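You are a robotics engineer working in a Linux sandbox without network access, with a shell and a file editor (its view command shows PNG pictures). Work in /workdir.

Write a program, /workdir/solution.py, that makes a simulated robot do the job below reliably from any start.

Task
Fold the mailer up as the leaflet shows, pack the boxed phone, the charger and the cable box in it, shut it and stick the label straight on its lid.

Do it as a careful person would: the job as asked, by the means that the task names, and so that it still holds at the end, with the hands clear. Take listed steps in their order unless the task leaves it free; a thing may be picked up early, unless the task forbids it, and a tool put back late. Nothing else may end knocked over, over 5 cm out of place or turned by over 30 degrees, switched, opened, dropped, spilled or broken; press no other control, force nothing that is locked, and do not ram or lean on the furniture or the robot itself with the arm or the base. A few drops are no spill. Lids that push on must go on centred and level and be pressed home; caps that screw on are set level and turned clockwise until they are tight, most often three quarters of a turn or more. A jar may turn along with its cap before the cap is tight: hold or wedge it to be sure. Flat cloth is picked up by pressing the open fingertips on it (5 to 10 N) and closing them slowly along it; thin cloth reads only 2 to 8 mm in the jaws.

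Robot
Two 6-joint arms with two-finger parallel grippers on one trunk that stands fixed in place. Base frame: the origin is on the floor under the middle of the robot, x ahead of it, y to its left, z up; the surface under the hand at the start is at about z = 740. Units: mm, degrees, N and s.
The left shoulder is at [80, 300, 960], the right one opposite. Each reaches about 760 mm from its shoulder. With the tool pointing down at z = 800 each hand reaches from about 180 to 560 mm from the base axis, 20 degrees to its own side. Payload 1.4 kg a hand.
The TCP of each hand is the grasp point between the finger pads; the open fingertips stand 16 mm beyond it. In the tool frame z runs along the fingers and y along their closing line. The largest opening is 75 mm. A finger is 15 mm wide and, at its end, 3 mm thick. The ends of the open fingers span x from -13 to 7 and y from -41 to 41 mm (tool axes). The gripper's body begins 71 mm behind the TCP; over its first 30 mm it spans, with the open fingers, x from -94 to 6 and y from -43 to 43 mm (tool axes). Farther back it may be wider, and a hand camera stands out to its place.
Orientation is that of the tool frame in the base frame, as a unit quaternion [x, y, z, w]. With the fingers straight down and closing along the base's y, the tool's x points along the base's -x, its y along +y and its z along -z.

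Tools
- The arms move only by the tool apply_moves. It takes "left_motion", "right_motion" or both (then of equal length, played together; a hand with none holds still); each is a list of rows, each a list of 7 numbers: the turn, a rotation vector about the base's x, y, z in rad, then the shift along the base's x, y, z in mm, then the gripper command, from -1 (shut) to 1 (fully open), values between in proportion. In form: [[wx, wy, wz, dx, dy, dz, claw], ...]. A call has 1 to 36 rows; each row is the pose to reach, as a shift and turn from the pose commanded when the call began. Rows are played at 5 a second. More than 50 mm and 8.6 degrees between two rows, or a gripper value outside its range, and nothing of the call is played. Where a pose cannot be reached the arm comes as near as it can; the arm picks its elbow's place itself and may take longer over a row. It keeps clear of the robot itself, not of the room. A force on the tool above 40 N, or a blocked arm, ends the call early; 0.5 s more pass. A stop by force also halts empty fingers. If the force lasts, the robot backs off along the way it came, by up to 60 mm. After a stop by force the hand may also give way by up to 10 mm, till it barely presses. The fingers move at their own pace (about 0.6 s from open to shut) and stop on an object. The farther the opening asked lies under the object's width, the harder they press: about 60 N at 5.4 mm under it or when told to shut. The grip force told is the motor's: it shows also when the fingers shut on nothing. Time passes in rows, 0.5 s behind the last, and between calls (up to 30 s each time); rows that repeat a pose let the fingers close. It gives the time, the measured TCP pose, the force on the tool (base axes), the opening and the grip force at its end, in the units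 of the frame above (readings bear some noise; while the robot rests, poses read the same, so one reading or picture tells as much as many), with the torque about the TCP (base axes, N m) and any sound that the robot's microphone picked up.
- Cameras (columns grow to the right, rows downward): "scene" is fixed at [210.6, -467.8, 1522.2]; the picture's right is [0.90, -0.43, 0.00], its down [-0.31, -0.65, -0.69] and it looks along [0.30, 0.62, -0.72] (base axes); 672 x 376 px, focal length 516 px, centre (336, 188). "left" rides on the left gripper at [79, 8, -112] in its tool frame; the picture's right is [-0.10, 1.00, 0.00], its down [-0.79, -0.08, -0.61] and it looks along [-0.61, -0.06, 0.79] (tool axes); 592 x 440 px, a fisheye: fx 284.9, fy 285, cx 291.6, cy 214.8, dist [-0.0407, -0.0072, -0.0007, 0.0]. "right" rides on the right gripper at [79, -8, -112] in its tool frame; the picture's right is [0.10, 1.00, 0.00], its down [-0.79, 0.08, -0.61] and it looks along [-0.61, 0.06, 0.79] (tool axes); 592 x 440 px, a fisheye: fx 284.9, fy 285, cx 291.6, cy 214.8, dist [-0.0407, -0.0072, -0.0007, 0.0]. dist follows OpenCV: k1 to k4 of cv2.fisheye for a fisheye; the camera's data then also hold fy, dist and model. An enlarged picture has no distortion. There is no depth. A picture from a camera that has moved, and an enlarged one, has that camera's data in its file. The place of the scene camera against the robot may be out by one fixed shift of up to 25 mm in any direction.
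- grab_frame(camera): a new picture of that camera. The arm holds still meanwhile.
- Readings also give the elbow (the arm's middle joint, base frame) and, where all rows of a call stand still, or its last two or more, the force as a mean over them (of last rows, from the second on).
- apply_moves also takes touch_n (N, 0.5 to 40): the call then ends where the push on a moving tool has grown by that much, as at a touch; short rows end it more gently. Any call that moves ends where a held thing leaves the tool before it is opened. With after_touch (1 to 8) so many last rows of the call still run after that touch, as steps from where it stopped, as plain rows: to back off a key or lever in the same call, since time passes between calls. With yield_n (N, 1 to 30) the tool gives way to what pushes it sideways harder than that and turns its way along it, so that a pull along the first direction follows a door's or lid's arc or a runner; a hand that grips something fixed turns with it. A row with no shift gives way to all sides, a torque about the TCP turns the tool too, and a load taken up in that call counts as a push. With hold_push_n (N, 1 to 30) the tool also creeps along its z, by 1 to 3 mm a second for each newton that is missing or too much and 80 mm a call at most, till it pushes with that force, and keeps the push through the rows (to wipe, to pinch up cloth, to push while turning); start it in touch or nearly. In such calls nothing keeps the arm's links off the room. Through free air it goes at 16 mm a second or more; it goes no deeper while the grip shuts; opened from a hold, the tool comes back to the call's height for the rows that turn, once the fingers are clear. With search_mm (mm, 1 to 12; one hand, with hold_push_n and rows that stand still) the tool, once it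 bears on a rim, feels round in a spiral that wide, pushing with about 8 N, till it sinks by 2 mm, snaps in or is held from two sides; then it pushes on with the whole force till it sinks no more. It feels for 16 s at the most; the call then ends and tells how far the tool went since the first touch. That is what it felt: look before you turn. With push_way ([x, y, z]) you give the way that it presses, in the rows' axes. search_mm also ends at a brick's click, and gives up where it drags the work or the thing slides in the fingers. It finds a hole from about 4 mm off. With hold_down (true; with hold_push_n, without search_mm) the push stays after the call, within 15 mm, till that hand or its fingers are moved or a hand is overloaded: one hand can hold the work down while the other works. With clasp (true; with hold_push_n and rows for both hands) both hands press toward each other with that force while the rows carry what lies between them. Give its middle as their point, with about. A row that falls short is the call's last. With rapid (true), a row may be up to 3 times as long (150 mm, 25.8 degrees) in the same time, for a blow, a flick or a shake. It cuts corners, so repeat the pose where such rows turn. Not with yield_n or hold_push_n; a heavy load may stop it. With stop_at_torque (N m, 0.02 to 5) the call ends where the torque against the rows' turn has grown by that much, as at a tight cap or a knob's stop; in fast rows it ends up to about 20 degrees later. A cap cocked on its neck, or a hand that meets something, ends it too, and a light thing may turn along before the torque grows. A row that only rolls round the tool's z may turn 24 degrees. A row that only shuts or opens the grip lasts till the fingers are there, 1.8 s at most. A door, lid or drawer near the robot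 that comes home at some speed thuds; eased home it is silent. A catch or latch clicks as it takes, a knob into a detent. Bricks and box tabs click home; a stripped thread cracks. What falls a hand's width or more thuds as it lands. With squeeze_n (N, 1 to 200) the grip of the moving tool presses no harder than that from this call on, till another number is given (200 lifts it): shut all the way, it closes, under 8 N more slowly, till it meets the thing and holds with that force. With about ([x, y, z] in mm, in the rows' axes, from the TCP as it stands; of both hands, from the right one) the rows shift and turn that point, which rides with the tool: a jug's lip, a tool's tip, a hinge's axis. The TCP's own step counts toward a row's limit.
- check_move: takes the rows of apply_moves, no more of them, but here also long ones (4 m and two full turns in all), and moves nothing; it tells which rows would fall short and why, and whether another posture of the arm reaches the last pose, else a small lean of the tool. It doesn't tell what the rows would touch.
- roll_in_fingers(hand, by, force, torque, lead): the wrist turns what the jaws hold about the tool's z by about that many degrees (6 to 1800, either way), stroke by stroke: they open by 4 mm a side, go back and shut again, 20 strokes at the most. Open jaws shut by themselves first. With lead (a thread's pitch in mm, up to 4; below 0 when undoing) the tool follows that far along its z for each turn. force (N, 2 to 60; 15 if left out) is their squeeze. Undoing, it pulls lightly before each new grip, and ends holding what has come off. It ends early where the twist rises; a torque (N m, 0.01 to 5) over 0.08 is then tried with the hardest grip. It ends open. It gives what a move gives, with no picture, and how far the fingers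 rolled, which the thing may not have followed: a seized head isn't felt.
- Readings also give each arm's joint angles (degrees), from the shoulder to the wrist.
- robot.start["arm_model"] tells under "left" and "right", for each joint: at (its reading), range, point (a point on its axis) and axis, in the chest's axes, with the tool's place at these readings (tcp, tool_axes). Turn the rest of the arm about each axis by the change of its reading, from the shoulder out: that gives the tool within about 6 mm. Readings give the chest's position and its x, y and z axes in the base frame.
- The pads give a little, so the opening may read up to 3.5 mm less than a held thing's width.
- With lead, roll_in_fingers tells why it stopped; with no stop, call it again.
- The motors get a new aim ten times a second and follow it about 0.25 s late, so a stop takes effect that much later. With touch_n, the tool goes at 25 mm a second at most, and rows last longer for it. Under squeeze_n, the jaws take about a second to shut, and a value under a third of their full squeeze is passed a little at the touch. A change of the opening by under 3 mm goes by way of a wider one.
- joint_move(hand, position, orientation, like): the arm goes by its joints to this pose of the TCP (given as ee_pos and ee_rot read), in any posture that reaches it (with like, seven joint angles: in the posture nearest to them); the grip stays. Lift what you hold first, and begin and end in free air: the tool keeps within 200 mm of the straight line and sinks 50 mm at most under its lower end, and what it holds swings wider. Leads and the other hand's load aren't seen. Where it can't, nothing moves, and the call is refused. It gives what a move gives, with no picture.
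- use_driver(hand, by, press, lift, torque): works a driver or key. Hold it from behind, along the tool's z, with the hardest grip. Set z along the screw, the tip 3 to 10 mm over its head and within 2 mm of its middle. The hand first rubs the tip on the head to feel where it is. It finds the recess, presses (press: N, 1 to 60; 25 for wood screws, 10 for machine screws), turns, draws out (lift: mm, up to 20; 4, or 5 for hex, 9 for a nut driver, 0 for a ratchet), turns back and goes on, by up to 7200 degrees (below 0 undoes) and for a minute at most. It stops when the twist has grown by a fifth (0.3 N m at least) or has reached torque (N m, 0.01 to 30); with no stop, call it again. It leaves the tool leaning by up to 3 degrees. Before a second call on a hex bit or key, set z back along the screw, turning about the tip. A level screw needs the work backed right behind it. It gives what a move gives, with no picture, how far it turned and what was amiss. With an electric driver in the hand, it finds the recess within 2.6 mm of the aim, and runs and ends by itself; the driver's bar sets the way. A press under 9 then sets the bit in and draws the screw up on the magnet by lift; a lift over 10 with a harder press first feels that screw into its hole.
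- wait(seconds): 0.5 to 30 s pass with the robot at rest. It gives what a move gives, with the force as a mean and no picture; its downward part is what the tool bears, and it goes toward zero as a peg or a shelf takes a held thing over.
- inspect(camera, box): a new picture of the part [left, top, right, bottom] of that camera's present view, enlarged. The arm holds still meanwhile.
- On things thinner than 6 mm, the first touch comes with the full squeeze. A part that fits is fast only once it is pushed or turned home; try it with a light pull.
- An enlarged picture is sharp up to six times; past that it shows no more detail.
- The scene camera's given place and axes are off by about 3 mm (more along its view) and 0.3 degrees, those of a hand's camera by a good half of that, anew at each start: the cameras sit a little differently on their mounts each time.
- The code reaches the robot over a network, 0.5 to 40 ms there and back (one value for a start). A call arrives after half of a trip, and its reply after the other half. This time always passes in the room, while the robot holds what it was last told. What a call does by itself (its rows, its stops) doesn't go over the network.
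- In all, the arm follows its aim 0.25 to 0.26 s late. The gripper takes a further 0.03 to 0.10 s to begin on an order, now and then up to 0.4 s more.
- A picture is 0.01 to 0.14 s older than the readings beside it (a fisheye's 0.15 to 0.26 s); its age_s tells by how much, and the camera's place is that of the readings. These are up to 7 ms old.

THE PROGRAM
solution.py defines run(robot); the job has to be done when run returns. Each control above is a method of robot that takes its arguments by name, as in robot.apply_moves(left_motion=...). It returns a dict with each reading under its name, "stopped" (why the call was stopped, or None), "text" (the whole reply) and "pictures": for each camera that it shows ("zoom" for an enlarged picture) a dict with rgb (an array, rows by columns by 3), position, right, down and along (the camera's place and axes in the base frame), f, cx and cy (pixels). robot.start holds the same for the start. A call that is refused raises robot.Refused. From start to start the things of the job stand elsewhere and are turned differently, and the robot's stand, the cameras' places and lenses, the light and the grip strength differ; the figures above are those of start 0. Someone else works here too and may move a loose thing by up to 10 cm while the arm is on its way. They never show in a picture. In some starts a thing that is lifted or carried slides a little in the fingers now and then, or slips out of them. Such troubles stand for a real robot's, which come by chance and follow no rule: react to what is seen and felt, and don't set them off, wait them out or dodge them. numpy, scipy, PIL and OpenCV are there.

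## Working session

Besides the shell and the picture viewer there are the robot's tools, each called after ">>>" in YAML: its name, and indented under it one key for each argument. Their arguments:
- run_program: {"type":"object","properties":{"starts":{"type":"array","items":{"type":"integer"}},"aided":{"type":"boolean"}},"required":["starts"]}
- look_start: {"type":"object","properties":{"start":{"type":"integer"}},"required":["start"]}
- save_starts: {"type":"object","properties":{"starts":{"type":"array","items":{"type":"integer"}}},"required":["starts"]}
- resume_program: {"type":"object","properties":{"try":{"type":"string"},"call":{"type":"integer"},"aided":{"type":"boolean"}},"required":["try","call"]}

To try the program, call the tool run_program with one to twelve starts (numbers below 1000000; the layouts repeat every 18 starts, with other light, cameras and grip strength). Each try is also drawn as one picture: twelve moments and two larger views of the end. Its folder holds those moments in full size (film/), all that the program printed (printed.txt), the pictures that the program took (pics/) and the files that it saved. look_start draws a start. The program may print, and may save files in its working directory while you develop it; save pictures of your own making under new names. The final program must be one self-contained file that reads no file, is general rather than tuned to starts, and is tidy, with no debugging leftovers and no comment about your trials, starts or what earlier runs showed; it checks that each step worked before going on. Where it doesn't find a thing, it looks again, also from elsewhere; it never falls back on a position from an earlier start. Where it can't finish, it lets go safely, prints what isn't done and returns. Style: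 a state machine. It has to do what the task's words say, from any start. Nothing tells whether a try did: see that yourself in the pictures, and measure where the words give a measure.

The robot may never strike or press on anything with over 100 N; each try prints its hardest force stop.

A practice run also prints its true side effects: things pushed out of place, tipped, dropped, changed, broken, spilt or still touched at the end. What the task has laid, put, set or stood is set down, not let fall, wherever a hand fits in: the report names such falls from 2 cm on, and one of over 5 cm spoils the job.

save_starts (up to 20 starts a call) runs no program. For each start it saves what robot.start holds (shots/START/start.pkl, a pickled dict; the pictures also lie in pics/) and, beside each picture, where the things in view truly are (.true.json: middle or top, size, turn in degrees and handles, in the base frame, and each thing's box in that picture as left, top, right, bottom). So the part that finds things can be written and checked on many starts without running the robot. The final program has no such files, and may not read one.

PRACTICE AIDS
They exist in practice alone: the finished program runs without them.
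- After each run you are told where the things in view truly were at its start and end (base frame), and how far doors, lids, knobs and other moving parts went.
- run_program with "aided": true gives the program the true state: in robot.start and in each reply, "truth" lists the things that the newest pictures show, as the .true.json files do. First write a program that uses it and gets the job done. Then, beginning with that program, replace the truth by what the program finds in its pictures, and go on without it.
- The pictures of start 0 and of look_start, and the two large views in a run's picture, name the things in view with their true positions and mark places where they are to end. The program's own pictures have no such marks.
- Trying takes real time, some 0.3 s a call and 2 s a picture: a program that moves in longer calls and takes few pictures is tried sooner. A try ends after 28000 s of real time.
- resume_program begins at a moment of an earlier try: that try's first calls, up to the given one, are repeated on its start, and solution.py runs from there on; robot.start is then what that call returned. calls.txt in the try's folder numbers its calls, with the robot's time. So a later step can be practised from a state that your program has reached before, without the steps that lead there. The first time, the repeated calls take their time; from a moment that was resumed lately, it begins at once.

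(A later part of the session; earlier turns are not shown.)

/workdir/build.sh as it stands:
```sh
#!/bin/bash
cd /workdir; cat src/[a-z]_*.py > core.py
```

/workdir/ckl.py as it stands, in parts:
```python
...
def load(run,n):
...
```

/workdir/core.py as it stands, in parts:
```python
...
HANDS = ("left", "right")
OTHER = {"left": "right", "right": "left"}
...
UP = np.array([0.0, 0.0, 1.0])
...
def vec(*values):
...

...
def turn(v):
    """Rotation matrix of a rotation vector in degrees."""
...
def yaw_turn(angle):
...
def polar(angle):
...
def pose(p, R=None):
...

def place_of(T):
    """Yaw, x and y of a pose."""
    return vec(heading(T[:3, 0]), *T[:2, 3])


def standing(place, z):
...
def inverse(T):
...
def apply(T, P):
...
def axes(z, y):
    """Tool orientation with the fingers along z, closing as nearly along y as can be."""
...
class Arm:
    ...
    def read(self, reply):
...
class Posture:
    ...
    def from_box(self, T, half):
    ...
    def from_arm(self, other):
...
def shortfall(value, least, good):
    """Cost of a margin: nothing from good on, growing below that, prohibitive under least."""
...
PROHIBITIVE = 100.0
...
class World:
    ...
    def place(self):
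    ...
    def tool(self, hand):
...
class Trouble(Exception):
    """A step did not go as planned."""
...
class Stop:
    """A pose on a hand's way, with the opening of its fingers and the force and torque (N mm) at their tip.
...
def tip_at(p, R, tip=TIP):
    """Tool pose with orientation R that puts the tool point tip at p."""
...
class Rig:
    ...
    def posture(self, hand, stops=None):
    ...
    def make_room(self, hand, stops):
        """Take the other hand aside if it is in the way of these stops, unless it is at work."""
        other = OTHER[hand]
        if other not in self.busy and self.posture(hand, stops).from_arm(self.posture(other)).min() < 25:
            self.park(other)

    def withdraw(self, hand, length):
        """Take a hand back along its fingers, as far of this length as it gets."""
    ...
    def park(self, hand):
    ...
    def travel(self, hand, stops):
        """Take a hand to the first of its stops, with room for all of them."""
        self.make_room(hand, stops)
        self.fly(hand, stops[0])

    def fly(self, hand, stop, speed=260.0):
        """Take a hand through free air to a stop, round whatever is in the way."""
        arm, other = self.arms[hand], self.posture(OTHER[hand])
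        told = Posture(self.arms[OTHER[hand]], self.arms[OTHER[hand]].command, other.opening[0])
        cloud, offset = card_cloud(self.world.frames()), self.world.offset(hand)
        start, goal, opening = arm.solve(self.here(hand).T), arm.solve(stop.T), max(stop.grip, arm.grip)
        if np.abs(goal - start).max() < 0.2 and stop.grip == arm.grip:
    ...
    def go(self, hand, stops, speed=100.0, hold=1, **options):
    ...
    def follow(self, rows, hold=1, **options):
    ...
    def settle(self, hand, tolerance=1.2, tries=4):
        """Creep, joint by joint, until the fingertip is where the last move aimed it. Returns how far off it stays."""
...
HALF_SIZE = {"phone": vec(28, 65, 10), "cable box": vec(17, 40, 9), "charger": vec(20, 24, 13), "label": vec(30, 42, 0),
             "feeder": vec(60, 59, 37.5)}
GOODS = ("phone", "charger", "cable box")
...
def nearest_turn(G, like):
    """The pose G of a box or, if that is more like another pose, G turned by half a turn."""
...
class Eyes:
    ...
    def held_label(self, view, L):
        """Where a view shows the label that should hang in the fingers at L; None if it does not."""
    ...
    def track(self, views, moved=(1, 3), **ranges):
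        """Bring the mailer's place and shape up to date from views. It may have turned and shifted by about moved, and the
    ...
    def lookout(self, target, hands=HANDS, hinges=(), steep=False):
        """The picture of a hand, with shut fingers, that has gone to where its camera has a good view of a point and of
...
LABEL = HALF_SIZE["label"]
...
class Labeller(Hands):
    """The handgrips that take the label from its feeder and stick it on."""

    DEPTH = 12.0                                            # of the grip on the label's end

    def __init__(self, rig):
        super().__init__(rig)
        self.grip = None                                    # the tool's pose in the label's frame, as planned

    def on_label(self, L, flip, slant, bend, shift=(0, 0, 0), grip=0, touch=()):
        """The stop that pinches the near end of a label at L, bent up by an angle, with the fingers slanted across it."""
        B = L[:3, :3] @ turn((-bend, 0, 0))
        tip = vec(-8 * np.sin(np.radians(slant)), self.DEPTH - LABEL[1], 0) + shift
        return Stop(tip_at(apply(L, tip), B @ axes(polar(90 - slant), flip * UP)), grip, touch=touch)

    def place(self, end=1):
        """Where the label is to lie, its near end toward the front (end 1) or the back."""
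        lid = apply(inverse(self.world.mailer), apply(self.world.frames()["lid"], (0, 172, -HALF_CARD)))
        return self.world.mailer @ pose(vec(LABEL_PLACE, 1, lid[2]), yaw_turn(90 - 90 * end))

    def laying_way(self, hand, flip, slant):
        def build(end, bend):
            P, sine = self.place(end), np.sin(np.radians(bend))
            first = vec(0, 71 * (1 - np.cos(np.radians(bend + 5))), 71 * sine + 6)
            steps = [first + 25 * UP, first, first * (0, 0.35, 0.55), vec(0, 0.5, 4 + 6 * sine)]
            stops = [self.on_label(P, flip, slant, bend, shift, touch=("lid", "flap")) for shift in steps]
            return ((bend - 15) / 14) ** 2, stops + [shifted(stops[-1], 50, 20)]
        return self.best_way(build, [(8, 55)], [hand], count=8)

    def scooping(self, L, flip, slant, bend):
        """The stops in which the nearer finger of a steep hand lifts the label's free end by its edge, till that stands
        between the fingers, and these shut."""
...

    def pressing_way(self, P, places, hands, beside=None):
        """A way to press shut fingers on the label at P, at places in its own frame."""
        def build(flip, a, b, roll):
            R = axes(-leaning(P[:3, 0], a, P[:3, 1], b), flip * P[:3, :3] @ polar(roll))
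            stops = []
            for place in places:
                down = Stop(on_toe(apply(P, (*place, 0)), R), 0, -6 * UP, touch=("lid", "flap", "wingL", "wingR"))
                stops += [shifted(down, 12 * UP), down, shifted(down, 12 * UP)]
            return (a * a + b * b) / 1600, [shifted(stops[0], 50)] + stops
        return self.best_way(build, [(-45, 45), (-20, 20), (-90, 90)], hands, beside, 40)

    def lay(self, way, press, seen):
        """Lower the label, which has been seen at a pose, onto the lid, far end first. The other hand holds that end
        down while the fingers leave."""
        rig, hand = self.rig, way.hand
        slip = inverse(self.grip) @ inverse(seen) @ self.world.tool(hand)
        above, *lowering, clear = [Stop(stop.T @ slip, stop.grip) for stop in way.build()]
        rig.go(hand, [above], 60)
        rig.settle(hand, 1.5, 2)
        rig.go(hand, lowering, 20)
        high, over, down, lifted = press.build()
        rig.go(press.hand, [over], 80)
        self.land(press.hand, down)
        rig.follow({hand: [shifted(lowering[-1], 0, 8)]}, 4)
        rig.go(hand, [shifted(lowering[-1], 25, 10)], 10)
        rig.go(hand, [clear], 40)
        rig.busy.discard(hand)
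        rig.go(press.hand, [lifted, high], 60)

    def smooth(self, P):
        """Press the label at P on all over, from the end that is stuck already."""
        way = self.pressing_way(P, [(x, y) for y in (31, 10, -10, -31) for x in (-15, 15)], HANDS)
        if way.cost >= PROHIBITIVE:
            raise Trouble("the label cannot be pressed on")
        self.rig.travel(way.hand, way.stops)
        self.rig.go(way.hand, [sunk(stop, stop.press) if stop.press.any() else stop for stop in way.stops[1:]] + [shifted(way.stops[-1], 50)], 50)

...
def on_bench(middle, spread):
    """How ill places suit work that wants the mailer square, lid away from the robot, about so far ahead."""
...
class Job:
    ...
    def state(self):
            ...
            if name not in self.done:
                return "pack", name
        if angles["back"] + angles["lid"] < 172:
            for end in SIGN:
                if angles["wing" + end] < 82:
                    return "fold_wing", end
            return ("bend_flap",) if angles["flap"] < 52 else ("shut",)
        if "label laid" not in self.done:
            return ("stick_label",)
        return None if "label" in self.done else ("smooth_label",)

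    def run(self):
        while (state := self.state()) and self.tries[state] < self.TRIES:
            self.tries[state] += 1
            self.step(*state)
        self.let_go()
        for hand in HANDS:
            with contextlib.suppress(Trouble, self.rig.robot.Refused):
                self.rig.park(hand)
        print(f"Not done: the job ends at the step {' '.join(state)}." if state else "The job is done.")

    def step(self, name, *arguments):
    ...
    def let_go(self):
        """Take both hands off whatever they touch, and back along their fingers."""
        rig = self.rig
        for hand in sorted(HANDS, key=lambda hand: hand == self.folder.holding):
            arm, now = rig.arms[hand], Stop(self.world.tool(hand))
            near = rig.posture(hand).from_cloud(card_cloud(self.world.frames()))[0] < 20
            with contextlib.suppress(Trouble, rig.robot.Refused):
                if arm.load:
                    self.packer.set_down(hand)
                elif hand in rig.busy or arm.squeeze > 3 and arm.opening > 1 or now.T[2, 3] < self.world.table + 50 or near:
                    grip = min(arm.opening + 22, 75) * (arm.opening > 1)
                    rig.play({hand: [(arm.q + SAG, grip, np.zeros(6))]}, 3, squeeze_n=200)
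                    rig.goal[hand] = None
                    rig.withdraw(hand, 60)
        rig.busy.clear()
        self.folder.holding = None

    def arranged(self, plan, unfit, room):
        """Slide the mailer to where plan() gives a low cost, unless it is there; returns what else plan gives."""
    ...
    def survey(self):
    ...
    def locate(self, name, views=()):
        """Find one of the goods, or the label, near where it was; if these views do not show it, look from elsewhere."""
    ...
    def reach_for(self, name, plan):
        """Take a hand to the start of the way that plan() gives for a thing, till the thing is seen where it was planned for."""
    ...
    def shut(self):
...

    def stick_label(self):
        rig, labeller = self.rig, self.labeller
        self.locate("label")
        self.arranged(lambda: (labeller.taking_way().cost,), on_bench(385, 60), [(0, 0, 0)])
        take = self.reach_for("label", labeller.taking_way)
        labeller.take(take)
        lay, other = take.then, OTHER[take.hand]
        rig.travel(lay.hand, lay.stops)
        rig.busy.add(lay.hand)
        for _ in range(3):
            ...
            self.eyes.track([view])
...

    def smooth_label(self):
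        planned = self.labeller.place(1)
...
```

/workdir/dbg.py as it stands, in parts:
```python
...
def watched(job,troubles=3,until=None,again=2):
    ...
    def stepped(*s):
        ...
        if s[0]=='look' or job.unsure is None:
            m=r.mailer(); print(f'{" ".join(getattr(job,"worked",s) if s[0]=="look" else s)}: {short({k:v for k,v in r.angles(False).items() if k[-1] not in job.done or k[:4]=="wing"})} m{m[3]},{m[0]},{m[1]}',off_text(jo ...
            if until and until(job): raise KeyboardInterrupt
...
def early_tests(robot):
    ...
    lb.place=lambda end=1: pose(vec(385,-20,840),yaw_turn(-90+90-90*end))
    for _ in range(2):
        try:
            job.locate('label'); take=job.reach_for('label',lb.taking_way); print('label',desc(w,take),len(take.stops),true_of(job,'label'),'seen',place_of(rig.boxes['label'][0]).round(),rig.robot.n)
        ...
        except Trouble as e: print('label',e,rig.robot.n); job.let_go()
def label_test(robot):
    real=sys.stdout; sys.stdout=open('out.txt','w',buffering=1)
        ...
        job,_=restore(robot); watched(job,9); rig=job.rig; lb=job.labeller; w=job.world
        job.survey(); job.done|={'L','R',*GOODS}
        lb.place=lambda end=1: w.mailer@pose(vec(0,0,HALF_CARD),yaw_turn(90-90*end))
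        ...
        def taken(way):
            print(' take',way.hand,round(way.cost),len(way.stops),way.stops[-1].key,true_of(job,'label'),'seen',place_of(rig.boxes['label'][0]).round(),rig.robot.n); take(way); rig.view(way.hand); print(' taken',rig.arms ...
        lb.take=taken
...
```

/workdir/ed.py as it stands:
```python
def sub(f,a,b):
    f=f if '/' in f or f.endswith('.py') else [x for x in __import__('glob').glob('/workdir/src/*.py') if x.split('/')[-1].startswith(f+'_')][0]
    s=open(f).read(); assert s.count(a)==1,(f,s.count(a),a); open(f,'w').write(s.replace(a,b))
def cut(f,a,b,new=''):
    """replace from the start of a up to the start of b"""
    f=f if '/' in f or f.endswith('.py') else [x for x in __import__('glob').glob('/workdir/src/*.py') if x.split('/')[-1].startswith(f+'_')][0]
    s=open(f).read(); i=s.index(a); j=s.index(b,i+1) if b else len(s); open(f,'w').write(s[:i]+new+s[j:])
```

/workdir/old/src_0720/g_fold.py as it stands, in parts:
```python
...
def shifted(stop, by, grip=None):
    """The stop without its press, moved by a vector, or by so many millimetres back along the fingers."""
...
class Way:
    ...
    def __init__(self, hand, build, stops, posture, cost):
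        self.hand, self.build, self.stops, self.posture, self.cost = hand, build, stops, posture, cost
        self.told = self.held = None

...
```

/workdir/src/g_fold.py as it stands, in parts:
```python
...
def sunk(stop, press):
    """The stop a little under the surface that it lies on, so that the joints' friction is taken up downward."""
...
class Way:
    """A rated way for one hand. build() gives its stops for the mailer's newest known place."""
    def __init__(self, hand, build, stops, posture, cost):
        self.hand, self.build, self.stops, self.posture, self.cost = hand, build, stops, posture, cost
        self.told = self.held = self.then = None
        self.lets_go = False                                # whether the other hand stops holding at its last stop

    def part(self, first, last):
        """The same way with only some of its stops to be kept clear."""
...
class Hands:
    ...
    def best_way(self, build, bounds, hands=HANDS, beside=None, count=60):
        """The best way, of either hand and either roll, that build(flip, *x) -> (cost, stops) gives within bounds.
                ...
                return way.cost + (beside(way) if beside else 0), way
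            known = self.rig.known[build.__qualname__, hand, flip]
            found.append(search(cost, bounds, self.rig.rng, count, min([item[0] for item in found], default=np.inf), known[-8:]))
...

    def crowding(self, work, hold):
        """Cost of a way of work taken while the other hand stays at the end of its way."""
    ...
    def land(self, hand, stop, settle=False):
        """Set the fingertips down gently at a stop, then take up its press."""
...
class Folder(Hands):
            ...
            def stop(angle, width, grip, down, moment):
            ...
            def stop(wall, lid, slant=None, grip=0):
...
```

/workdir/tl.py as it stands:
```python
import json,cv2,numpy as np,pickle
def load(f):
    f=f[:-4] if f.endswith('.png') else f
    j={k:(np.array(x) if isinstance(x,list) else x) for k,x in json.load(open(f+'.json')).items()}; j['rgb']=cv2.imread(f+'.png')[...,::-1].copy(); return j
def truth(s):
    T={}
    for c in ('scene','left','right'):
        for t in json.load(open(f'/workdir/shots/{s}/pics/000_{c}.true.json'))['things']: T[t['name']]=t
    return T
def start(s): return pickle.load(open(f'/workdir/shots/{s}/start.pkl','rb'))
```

```bash
cd /workdir && export OMP_NUM_THREADS=1 && cat > e3.py <<'P'
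from ed import *
cut('j','''    DEPTH = 12.0''','''    def place''','''    DEPTH = 12.0                                            # of the grip on the label's end

    def __init__(self, rig):
        super().__init__(rig)
        self.carrier = self.pinching = None                 # the hand that holds the label, and how

    def on_label(self, L, pinching, bend, shift=(0, 0, 0), loose=0.0, touch=()):
        """The stop that pinches the near end of a label at L, bent up by an angle, or stands loose round it.
        pinching tells the hand's roll, its slant, and whether the fingers hold the label by its edges or by its faces."""
        (flip, slant, by_edges), B = pinching, L[:3, :3] @ turn((-bend, 0, 0))
        if by_edges:
            tip = apply(L, vec(0, 10 - LABEL[1], 0) + shift) - 6 * B[:, 2]
            return Stop(tip_at(tip, B @ turn((slant, 0, 0)) @ axes(-UP, (flip, 0, 0))), 75 if loose else 50, touch=touch)
        tip = vec(-8 * np.sin(np.radians(slant)), self.DEPTH - LABEL[1], 0) + shift
        return Stop(tip_at(apply(L, tip), B @ axes(polar(90 - slant), flip * UP)), loose, touch=touch)

    def carried(self):
        """Where the label should hang in the fingers."""
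        return self.world.tool(self.carrier) @ inverse(self.on_label(np.eye(4), self.pinching, 0).T)

''')
cut('j','''    def laying_way''','''    def pressing_way''','''    def laying_way(self, hand, pinching):
        def build(end, bend):
            P, sine = self.place(end), np.sin(np.radians(bend))
            first, last = vec(0, 71 * (1 - np.cos(np.radians(bend + 5))), 71 * sine + 6), vec(0, 0.5, 4 + 6 * sine + 5 * pinching[2])
            steps = [first + 25 * UP, first, np.maximum(first * (0, 0.35, 0.55), last), last]
            stops = [self.on_label(P, pinching, bend, shift, touch=("lid", "flap")) for shift in steps]
            loose = self.on_label(P, pinching, bend, last, 9, ("lid", "flap"))
            return ((bend - 15) / 14) ** 2, stops + [loose, shifted(loose, 50)]
        return self.best_way(build, [(8, 55)], [hand], count=8)

    def taking_way(self):
        """A way to peel the label off its feeder, with a grip that also serves to lay it on the lid."""
        laying, touch = {}, ("label", "feeder")

        def build(flip, slant, bend, by_edges):
            L, pinching = self.rig.boxes["label"][0], (flip, 15 * round(slant / 15), by_edges > 0.5)
            loose = self.on_label(L, pinching, bend, loose=32, touch=touch)
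            stops = [self.on_label(L, pinching, max(bend, least), (0, ahead * max(bend / 40, 1), up), touch=touch)
                     for least, ahead, up in ((0, 0, 0), (35, 8, 20), (45, 24, 55), (40, 22, 85))]
            stops[-1].pinching = pinching
            return 12 * pinching[2] + (slant / 50) ** 2 + ((bend - 20) / 25) ** 2, [shifted(loose, 45), loose] + stops

        def beside(way):
            key = way.hand, way.stops[-1].pinching
            if way.cost < PROHIBITIVE and key not in laying:
                laying[key] = self.laying_way(*key)
            return shortfall(way.posture.from_box(*self.rig.boxes["feeder"]), 2, 7) + (laying[key].cost if key in laying else PROHIBITIVE)
        ways = [self.best_way(lambda flip, *x: build(flip, *x, False), [(-80, 80), (0, 50)], HANDS, beside, 50),
                self.best_way(lambda flip, slant: build(flip, slant, 0, True), [(-20, 50)], HANDS, beside, 12)]
        way = min(ways, key=lambda way: way.cost + beside(way))
        way.cost += beside(way)
        return way

    def take(self, way):
        rig, hand = self.rig, way.hand
        ready, loose, shut, *peeled = way.build()
        rig.go(hand, [loose], 50)
        rig.settle(hand, 1, 3)
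        rig.follow({hand: [shut]}, 7, squeeze_n=10 if shut.grip else 200)
        if shut.grip and rig.arms[hand].squeeze < 3:
            raise Trouble("the fingers have missed the label")
        self.carrier, self.pinching = hand, peeled[-1].pinching
        rig.go(hand, peeled, 25)

''')
cut('j','''        slip = inverse(self.grip)''','''    def smooth''','''        slip = inverse(self.world.tool(hand)) @ self.carried() @ inverse(seen) @ self.world.tool(hand)
        above, *lowering, loose, clear = [Stop(stop.T @ slip, stop.grip) for stop in way.build()]
        rig.go(hand, [above], 60)
        rig.settle(hand, 1.5, 2)
        rig.go(hand, lowering, 20)
        self.carrier = None
        high, over, down, lifted = press.build()
        rig.go(press.hand, [over], 80)
        self.land(press.hand, down)
        rig.follow({hand: [loose]}, 4, squeeze_n=200)
        rig.go(hand, [shifted(loose, 25)], 10)
        rig.go(hand, [clear], 40)
        rig.busy.discard(hand)
        rig.go(press.hand, [lifted, high], 60)

''')
sub('j','''        self.rig.go(way.hand, [sunk(stop, stop.press) if stop.press.any() else stop for stop in way.stops[1:]] + [shifted(way.stops[-1], 50)], 50)''',
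'''        self.rig.go(way.hand, [sunk(stop, stop.press) if stop.press.any() else stop for stop in way.stops[1:]], 22)
        self.rig.withdraw(way.hand, 50)''')
sub('j','[shifted(down, 12 * UP), down, shifted(down, 12 * UP)]','[shifted(down, 11 * UP), down, shifted(down, 11 * UP)]')
sub('g','''        self.told = self.held = self.then = None''','''        self.told = self.held = None''')
cut('z','''    def stick_label''','''    def smooth_label''','''    def take_label(self):
        self.locate("label")
        self.arranged(lambda: (self.labeller.taking_way().cost,), on_bench(385, 60), [(0, 0, 0)])
        self.labeller.take(self.reach_for("label", self.labeller.taking_way))

    def lay_label(self):
        """Carry the label over the lid, see with the other hand's camera how it hangs, and lay it down."""
        rig, labeller = self.rig, self.labeller
        lay, other = labeller.laying_way(labeller.carrier, labeller.pinching), OTHER[labeller.carrier]
        rig.travel(lay.hand, lay.stops)
        rig.busy.add(lay.hand)
        for _ in range(4):
            view = self.eyes.lookout(labeller.carried()[:3, 3], [other], steep=True)
            self.eyes.track([view])
            if (seen := self.eyes.held_label(view, labeller.carried())) is not None:
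                break
        else:
            labeller.carrier = None
            raise Trouble("the label is not in the fingers")
        P = nearest_turn(labeller.place(1), seen)
        press = labeller.pressing_way(P, [(0, 25)], [other], lambda way: labeller.crowding(way, lay.part(0, 4)))
        rig.travel(other, press.stops[:1])
        try:
            labeller.lay(lay, press, seen)
        finally:
            self.done |= set() if labeller.carrier else {"label laid"}

''')
sub('z','''            return ("stick_label",)''','''            return ("lay_label",) if self.labeller.carrier else ("take_label",)''')
sub('z','''        self.let_go()
        for hand in HANDS:''','''        self.labeller.carrier = None
        self.let_go()
        for hand in HANDS:''')
sub('z','''        """Take both hands off whatever they touch, and back along their fingers."""
        rig = self.rig
        for hand in sorted(HANDS, key''','''        """Take the hands off whatever they touch, and back along their fingers. One that carries the label keeps it."""
        rig = self.rig
        for hand in sorted(set(HANDS) - {self.labeller.carrier}, key''')
sub('z','key=lambda hand: hand == self.folder.holding)','key=lambda hand: (hand == self.folder.holding, hand))')
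sub('e','''        self.make_room(hand, stops)
        self.fly(hand, stops[0])
''','''        self.make_room(hand, stops)
        try:
            self.fly(hand, stops[0])
        except OutOfReach:
            if OTHER[hand] in self.busy:
                raise
            self.park(OTHER[hand])
            self.fly(hand, stops[0])
''')
sub('e','from_arm(self.posture(other)).min() < 25','from_arm(self.posture(other)).min() < 40')
P
python e3.py && ./build.sh && python - <<'P'
import re
s=open('/workdir/dbg.py').read()
s=s.replace("job.survey(); job.done|={'L','R',*GOODS}","job.step('survey'); job.done|={'L','R',*GOODS}").replace("way.stops[-1].key,true_of","way.stops[-1].pinching,true_of")
s=s.replace("""        for _ in range(2):
            if 'label laid' not in job.done: job.step('stick_label')""","""        if job.world.place[1]>400 or job.world.place[2]>150: lb.place=lambda end=1: pose(vec(385,20,742.3 if job.world.place[1]<300 else 742.3),yaw_turn(-90+90-90*end))
        if edges: on=lb.on_label; tw=lb.best_way; lb.best_way=lambda b,bounds,*a,**k: tw(b,bounds,*a,**k) if len(bounds)!=2 else Way('left',None,[type('S',(),{'pinching':0})],type('P',(),{'from_box':lambda *a:np.array([99.])}),999)
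        for _ in range(4):
            if 'label laid' not in job.done: job.step('lay_label' if lb.carrier else 'take_label')""").replace("def label_test(robot):","def label_test(robot,edges=False):").replace('("pack","stick_label","smooth_label")','("pack","lay_label","smooth_label")')
open('/workdir/dbg.py','w').write(s)
P
grep -n 'build.__qualname__' src/g_fold.py; cat > t_a.py <<'P'
from ckl import *
import tl
job=load('091_start5',597); lb=job.labeller; rig=job.rig; rig.clutter=[]
for s in range(18):
    t=tl.truth(s)['label']; L=standing(vec(t['yaw'],*t['centre'][:2]),815)
    rig.boxes['label']=L,HALF_SIZE['label']+UP; rig.boxes['feeder']=L@pose((0,41,-HALF_SIZE['feeder'][2])),HALF_SIZE['feeder']; rig.known.clear()
    job.world.x[30:33]=(-90,385,60); w=lb.taking_way(); print(s,t['centre'][:2],t['yaw'],w.hand,round(w.cost),w.stops[-1].pinching,end=' | ')
P
sed -i 's/known = self.rig.known\[build.__qualname__, hand, flip\]/known = self.rig.known[build.__qualname__, len(bounds), hand, flip]/' src/g_fold.py; ./build.sh; python t_a.py; ls runs/092_start12/pics | grep png | tr '\n' ' '
```

```text
79:            known = self.rig.known[build.__qualname__, hand, flip]
0 [472.0, -153.0] -117.0 left 4 (1, 15, False) | 1 [448.0, -365.0] -105.0 right 4 (-1, 15, False) | 2 [375.0, -202.0] -67.0 left 5 (1, 30, False) | 3 [305.0, -404.0] -71.0 right 241 (1, -30, False) | 4 [356.0, -353.0] -58.0 right 13 (-1, 30, True) | 5 [353.0, -408.0] -115.0 right 4 (-1, 15, False) | 6 [394.0, -283.0] -109.0 right 4 (-1, 0, False) | 7 [510.0, -187.0] -118.0 right 3 (-1, -15, False) | 8 [496.0, -229.0] -87.0 right 3 (-1, 0, False) | 9 [255.0, -258.0] -81.0 right 331 (-1, 15, True) | 10 [465.0, -295.0] -103.0 right 3 (-1, 0, False) | 11 [493.0, -227.0] -73.0 right 3 (-1, -15, False) | 12 [227.0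, -164.0] -118.0 left 316 (-1, 45, False) | 13 [449.0, -421.0] -102.0 right 4 (-1, -15, False) | 14 [224.0, -308.0] -119.0 right 316 (-1, 45, False) | 15 [393.0, -336.0] -78.0 left 9 (1, 60, False) | 16 [566.0, -164.0] -86.0 right 3 (-1, 0, False) | 17 [430.0, -373.0] -97.0 right 4 (-1, 15, False) | 000_left.png 000_right.png 000_scene.png 003_left.png 004_right.png 007_left.png 008_right.png 010_left.png 011_right.png 012_scene.png 014_left.png 015_right.png 018_left.png 019_right.png 021_left.png 022_right.png 
```

```bash
cd /workdir && cat src/j_*.py && cat t_a.py
```

```text
# ---------------------------------------------------------------- the label

LABEL = HALF_SIZE["label"]
LABEL_PLACE = 20.0                                  # its middle on the lid, along u


class Labeller(Hands):
    """The handgrips that take the label from its feeder and stick it on."""

    DEPTH = 12.0                                            # of the grip on the label's end

    def __init__(self, rig):
        super().__init__(rig)
        self.carrier = self.pinching = None                 # the hand that holds the label, and how

    def on_label(self, L, pinching, bend, shift=(0, 0, 0), loose=0.0, touch=()):
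        """The stop that pinches the near end of a label at L, bent up by an angle, or stands loose round it.
        pinching tells the hand's roll, its slant, and whether the fingers hold the label by its edges or by its faces."""
        (flip, slant, by_edges), B = pinching, L[:3, :3] @ turn((-bend, 0, 0))
        if by_edges:
            tip = apply(L, vec(0, 10 - LABEL[1], 0) + shift) - 6 * B[:, 2]
            return Stop(tip_at(tip, B @ turn((slant, 0, 0)) @ axes(-UP, (flip, 0, 0))), 75 if loose else 50, touch=touch)
        tip = vec(-8 * np.sin(np.radians(slant)), self.DEPTH - LABEL[1], 0) + shift
        return Stop(tip_at(apply(L, tip), B @ axes(polar(90 - slant), flip * UP)), loose, touch=touch)

    def carried(self):
        """Where the label should hang in the fingers."""
        return self.world.tool(self.carrier) @ inverse(self.on_label(np.eye(4), self.pinching, 0).T)

    def place(self, end=1):
        """Where the label is to lie, its near end toward the front (end 1) or the back."""
        lid = apply(inverse(self.world.mailer), apply(self.world.frames()["lid"], (0, 172, -HALF_CARD)))
        return self.world.mailer @ pose(vec(LABEL_PLACE, 1, lid[2]), yaw_turn(90 - 90 * end))

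    def laying_way(self, hand, pinching):
        def build(end, bend):
            P, sine = self.place(end), np.sin(np.radians(bend))
            first, last = vec(0, 71 * (1 - np.cos(np.radians(bend + 5))), 71 * sine + 6), vec(0, 0.5, 4 + 6 * sine + 5 * pinching[2])
            steps = [first + 25 * UP, first, np.maximum(first * (0, 0.35, 0.55), last), last]
            stops = [self.on_label(P, pinching, bend, shift, touch=("lid", "flap")) for shift in steps]
            loose = self.on_label(P, pinching, bend, last, 9, ("lid", "flap"))
            return ((bend - 15) / 14) ** 2, stops + [loose, shifted(loose, 50)]
        return self.best_way(build, [(8, 55)], [hand], count=8)

    def taking_way(self):
        """A way to peel the label off its feeder, with a grip that also serves to lay it on the lid."""
        laying, touch = {}, ("label", "feeder")

        def build(flip, slant, bend, by_edges):
            L, pinching = self.rig.boxes["label"][0], (flip, 15 * round(slant / 15), by_edges > 0.5)
            loose = self.on_label(L, pinching, bend, loose=32, touch=touch)
            stops = [self.on_label(L, pinching, max(bend, least), (0, ahead * max(bend / 40, 1), up), touch=touch)
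                     for least, ahead, up in ((0, 0, 0), (35, 8, 20), (45, 24, 55), (40, 22, 85))]
            stops[-1].pinching = pinching
            return 12 * pinching[2] + (slant / 50) ** 2 + ((bend - 20) / 25) ** 2, [shifted(loose, 45), loose] + stops

        def beside(way):
            key = way.hand, way.stops[-1].pinching
            if way.cost < PROHIBITIVE and key not in laying:
                laying[key] = self.laying_way(*key)
            return shortfall(way.posture.from_box(*self.rig.boxes["feeder"]), 2, 7) + (laying[key].cost if key in laying else PROHIBITIVE)
        ways = [self.best_way(lambda flip, *x: build(flip, *x, False), [(-80, 80), (0, 50)], HANDS, beside, 50),
                self.best_way(lambda flip, slant: build(flip, slant, 0, True), [(-20, 50)], HANDS, beside, 12)]
        way = min(ways, key=lambda way: way.cost + beside(way))
        way.cost += beside(way)
        return way

    def take(self, way):
        rig, hand = self.rig, way.hand
        ready, loose, shut, *peeled = way.build()
        rig.go(hand, [loose], 50)
        rig.settle(hand, 1, 3)
        rig.follow({hand: [shut]}, 7, squeeze_n=10 if shut.grip else 200)
        if shut.grip and rig.arms[hand].squeeze < 3:
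            raise Trouble("the fingers have missed the label")
        self.carrier, self.pinching = hand, peeled[-1].pinching
        rig.go(hand, peeled, 25)

    def pressing_way(self, P, places, hands, beside=None):
        """A way to press shut fingers on the label at P, at places in its own frame."""
        def build(flip, a, b, roll):
            R = axes(-leaning(P[:3, 0], a, P[:3, 1], b), flip * P[:3, :3] @ polar(roll))
            stops = []
            for place in places:
                down = Stop(on_toe(apply(P, (*place, 0)), R), 0, -6 * UP, touch=("lid", "flap", "wingL", "wingR"))
                stops += [shifted(down, 11 * UP), down, shifted(down, 11 * UP)]
            return (a * a + b * b) / 1600, [shifted(stops[0], 50)] + stops
        return self.best_way(build, [(-45, 45), (-20, 20), (-90, 90)], hands, beside, 40)

    def lay(self, way, press, seen):
        """Lower the label, which has been seen at a pose, onto the lid, far end first. The other hand holds that end
        down while the fingers leave."""
        rig, hand = self.rig, way.hand
        slip = inverse(self.world.tool(hand)) @ self.carried() @ inverse(seen) @ self.world.tool(hand)
        above, *lowering, loose, clear = [Stop(stop.T @ slip, stop.grip) for stop in way.build()]
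        rig.go(hand, [above], 60)
        rig.settle(hand, 1.5, 2)
        rig.go(hand, lowering, 20)
        self.carrier = None
        high, over, down, lifted = press.build()
        rig.go(press.hand, [over], 80)
        self.land(press.hand, down)
        rig.follow({hand: [loose]}, 4, squeeze_n=200)
        rig.go(hand, [shifted(loose, 25)], 10)
        rig.go(hand, [clear], 40)
        rig.busy.discard(hand)
        rig.go(press.hand, [lifted, high], 60)

    def smooth(self, P):
        """Press the label at P on all over, from the end that is stuck already."""
        way = self.pressing_way(P, [(x, y) for y in (31, 10, -10, -31) for x in (-15, 15)], HANDS)
        if way.cost >= PROHIBITIVE:
            raise Trouble("the label cannot be pressed on")
        self.rig.travel(way.hand, way.stops)
        self.rig.go(way.hand, [sunk(stop, stop.press) if stop.press.any() else stop for stop in way.stops[1:]], 22)
        self.rig.withdraw(way.hand, 50)
from ckl import *
import tl
job=load('091_start5',597); lb=job.labeller; rig=job.rig; rig.clutter=[]
for s in range(18):
    t=tl.truth(s)['label']; L=standing(vec(t['yaw'],*t['centre'][:2]),815)
    rig.boxes['label']=L,HALF_SIZE['label']+UP; rig.boxes['feeder']=L@pose((0,41,-HALF_SIZE['feeder'][2])),HALF_SIZE['feeder']; rig.known.clear()
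    job.world.x[30:33]=(-90,385,60); w=lb.taking_way(); print(s,t['centre'][:2],t['yaw'],w.hand,round(w.cost),w.stops[-1].pinching,end=' | ')
```

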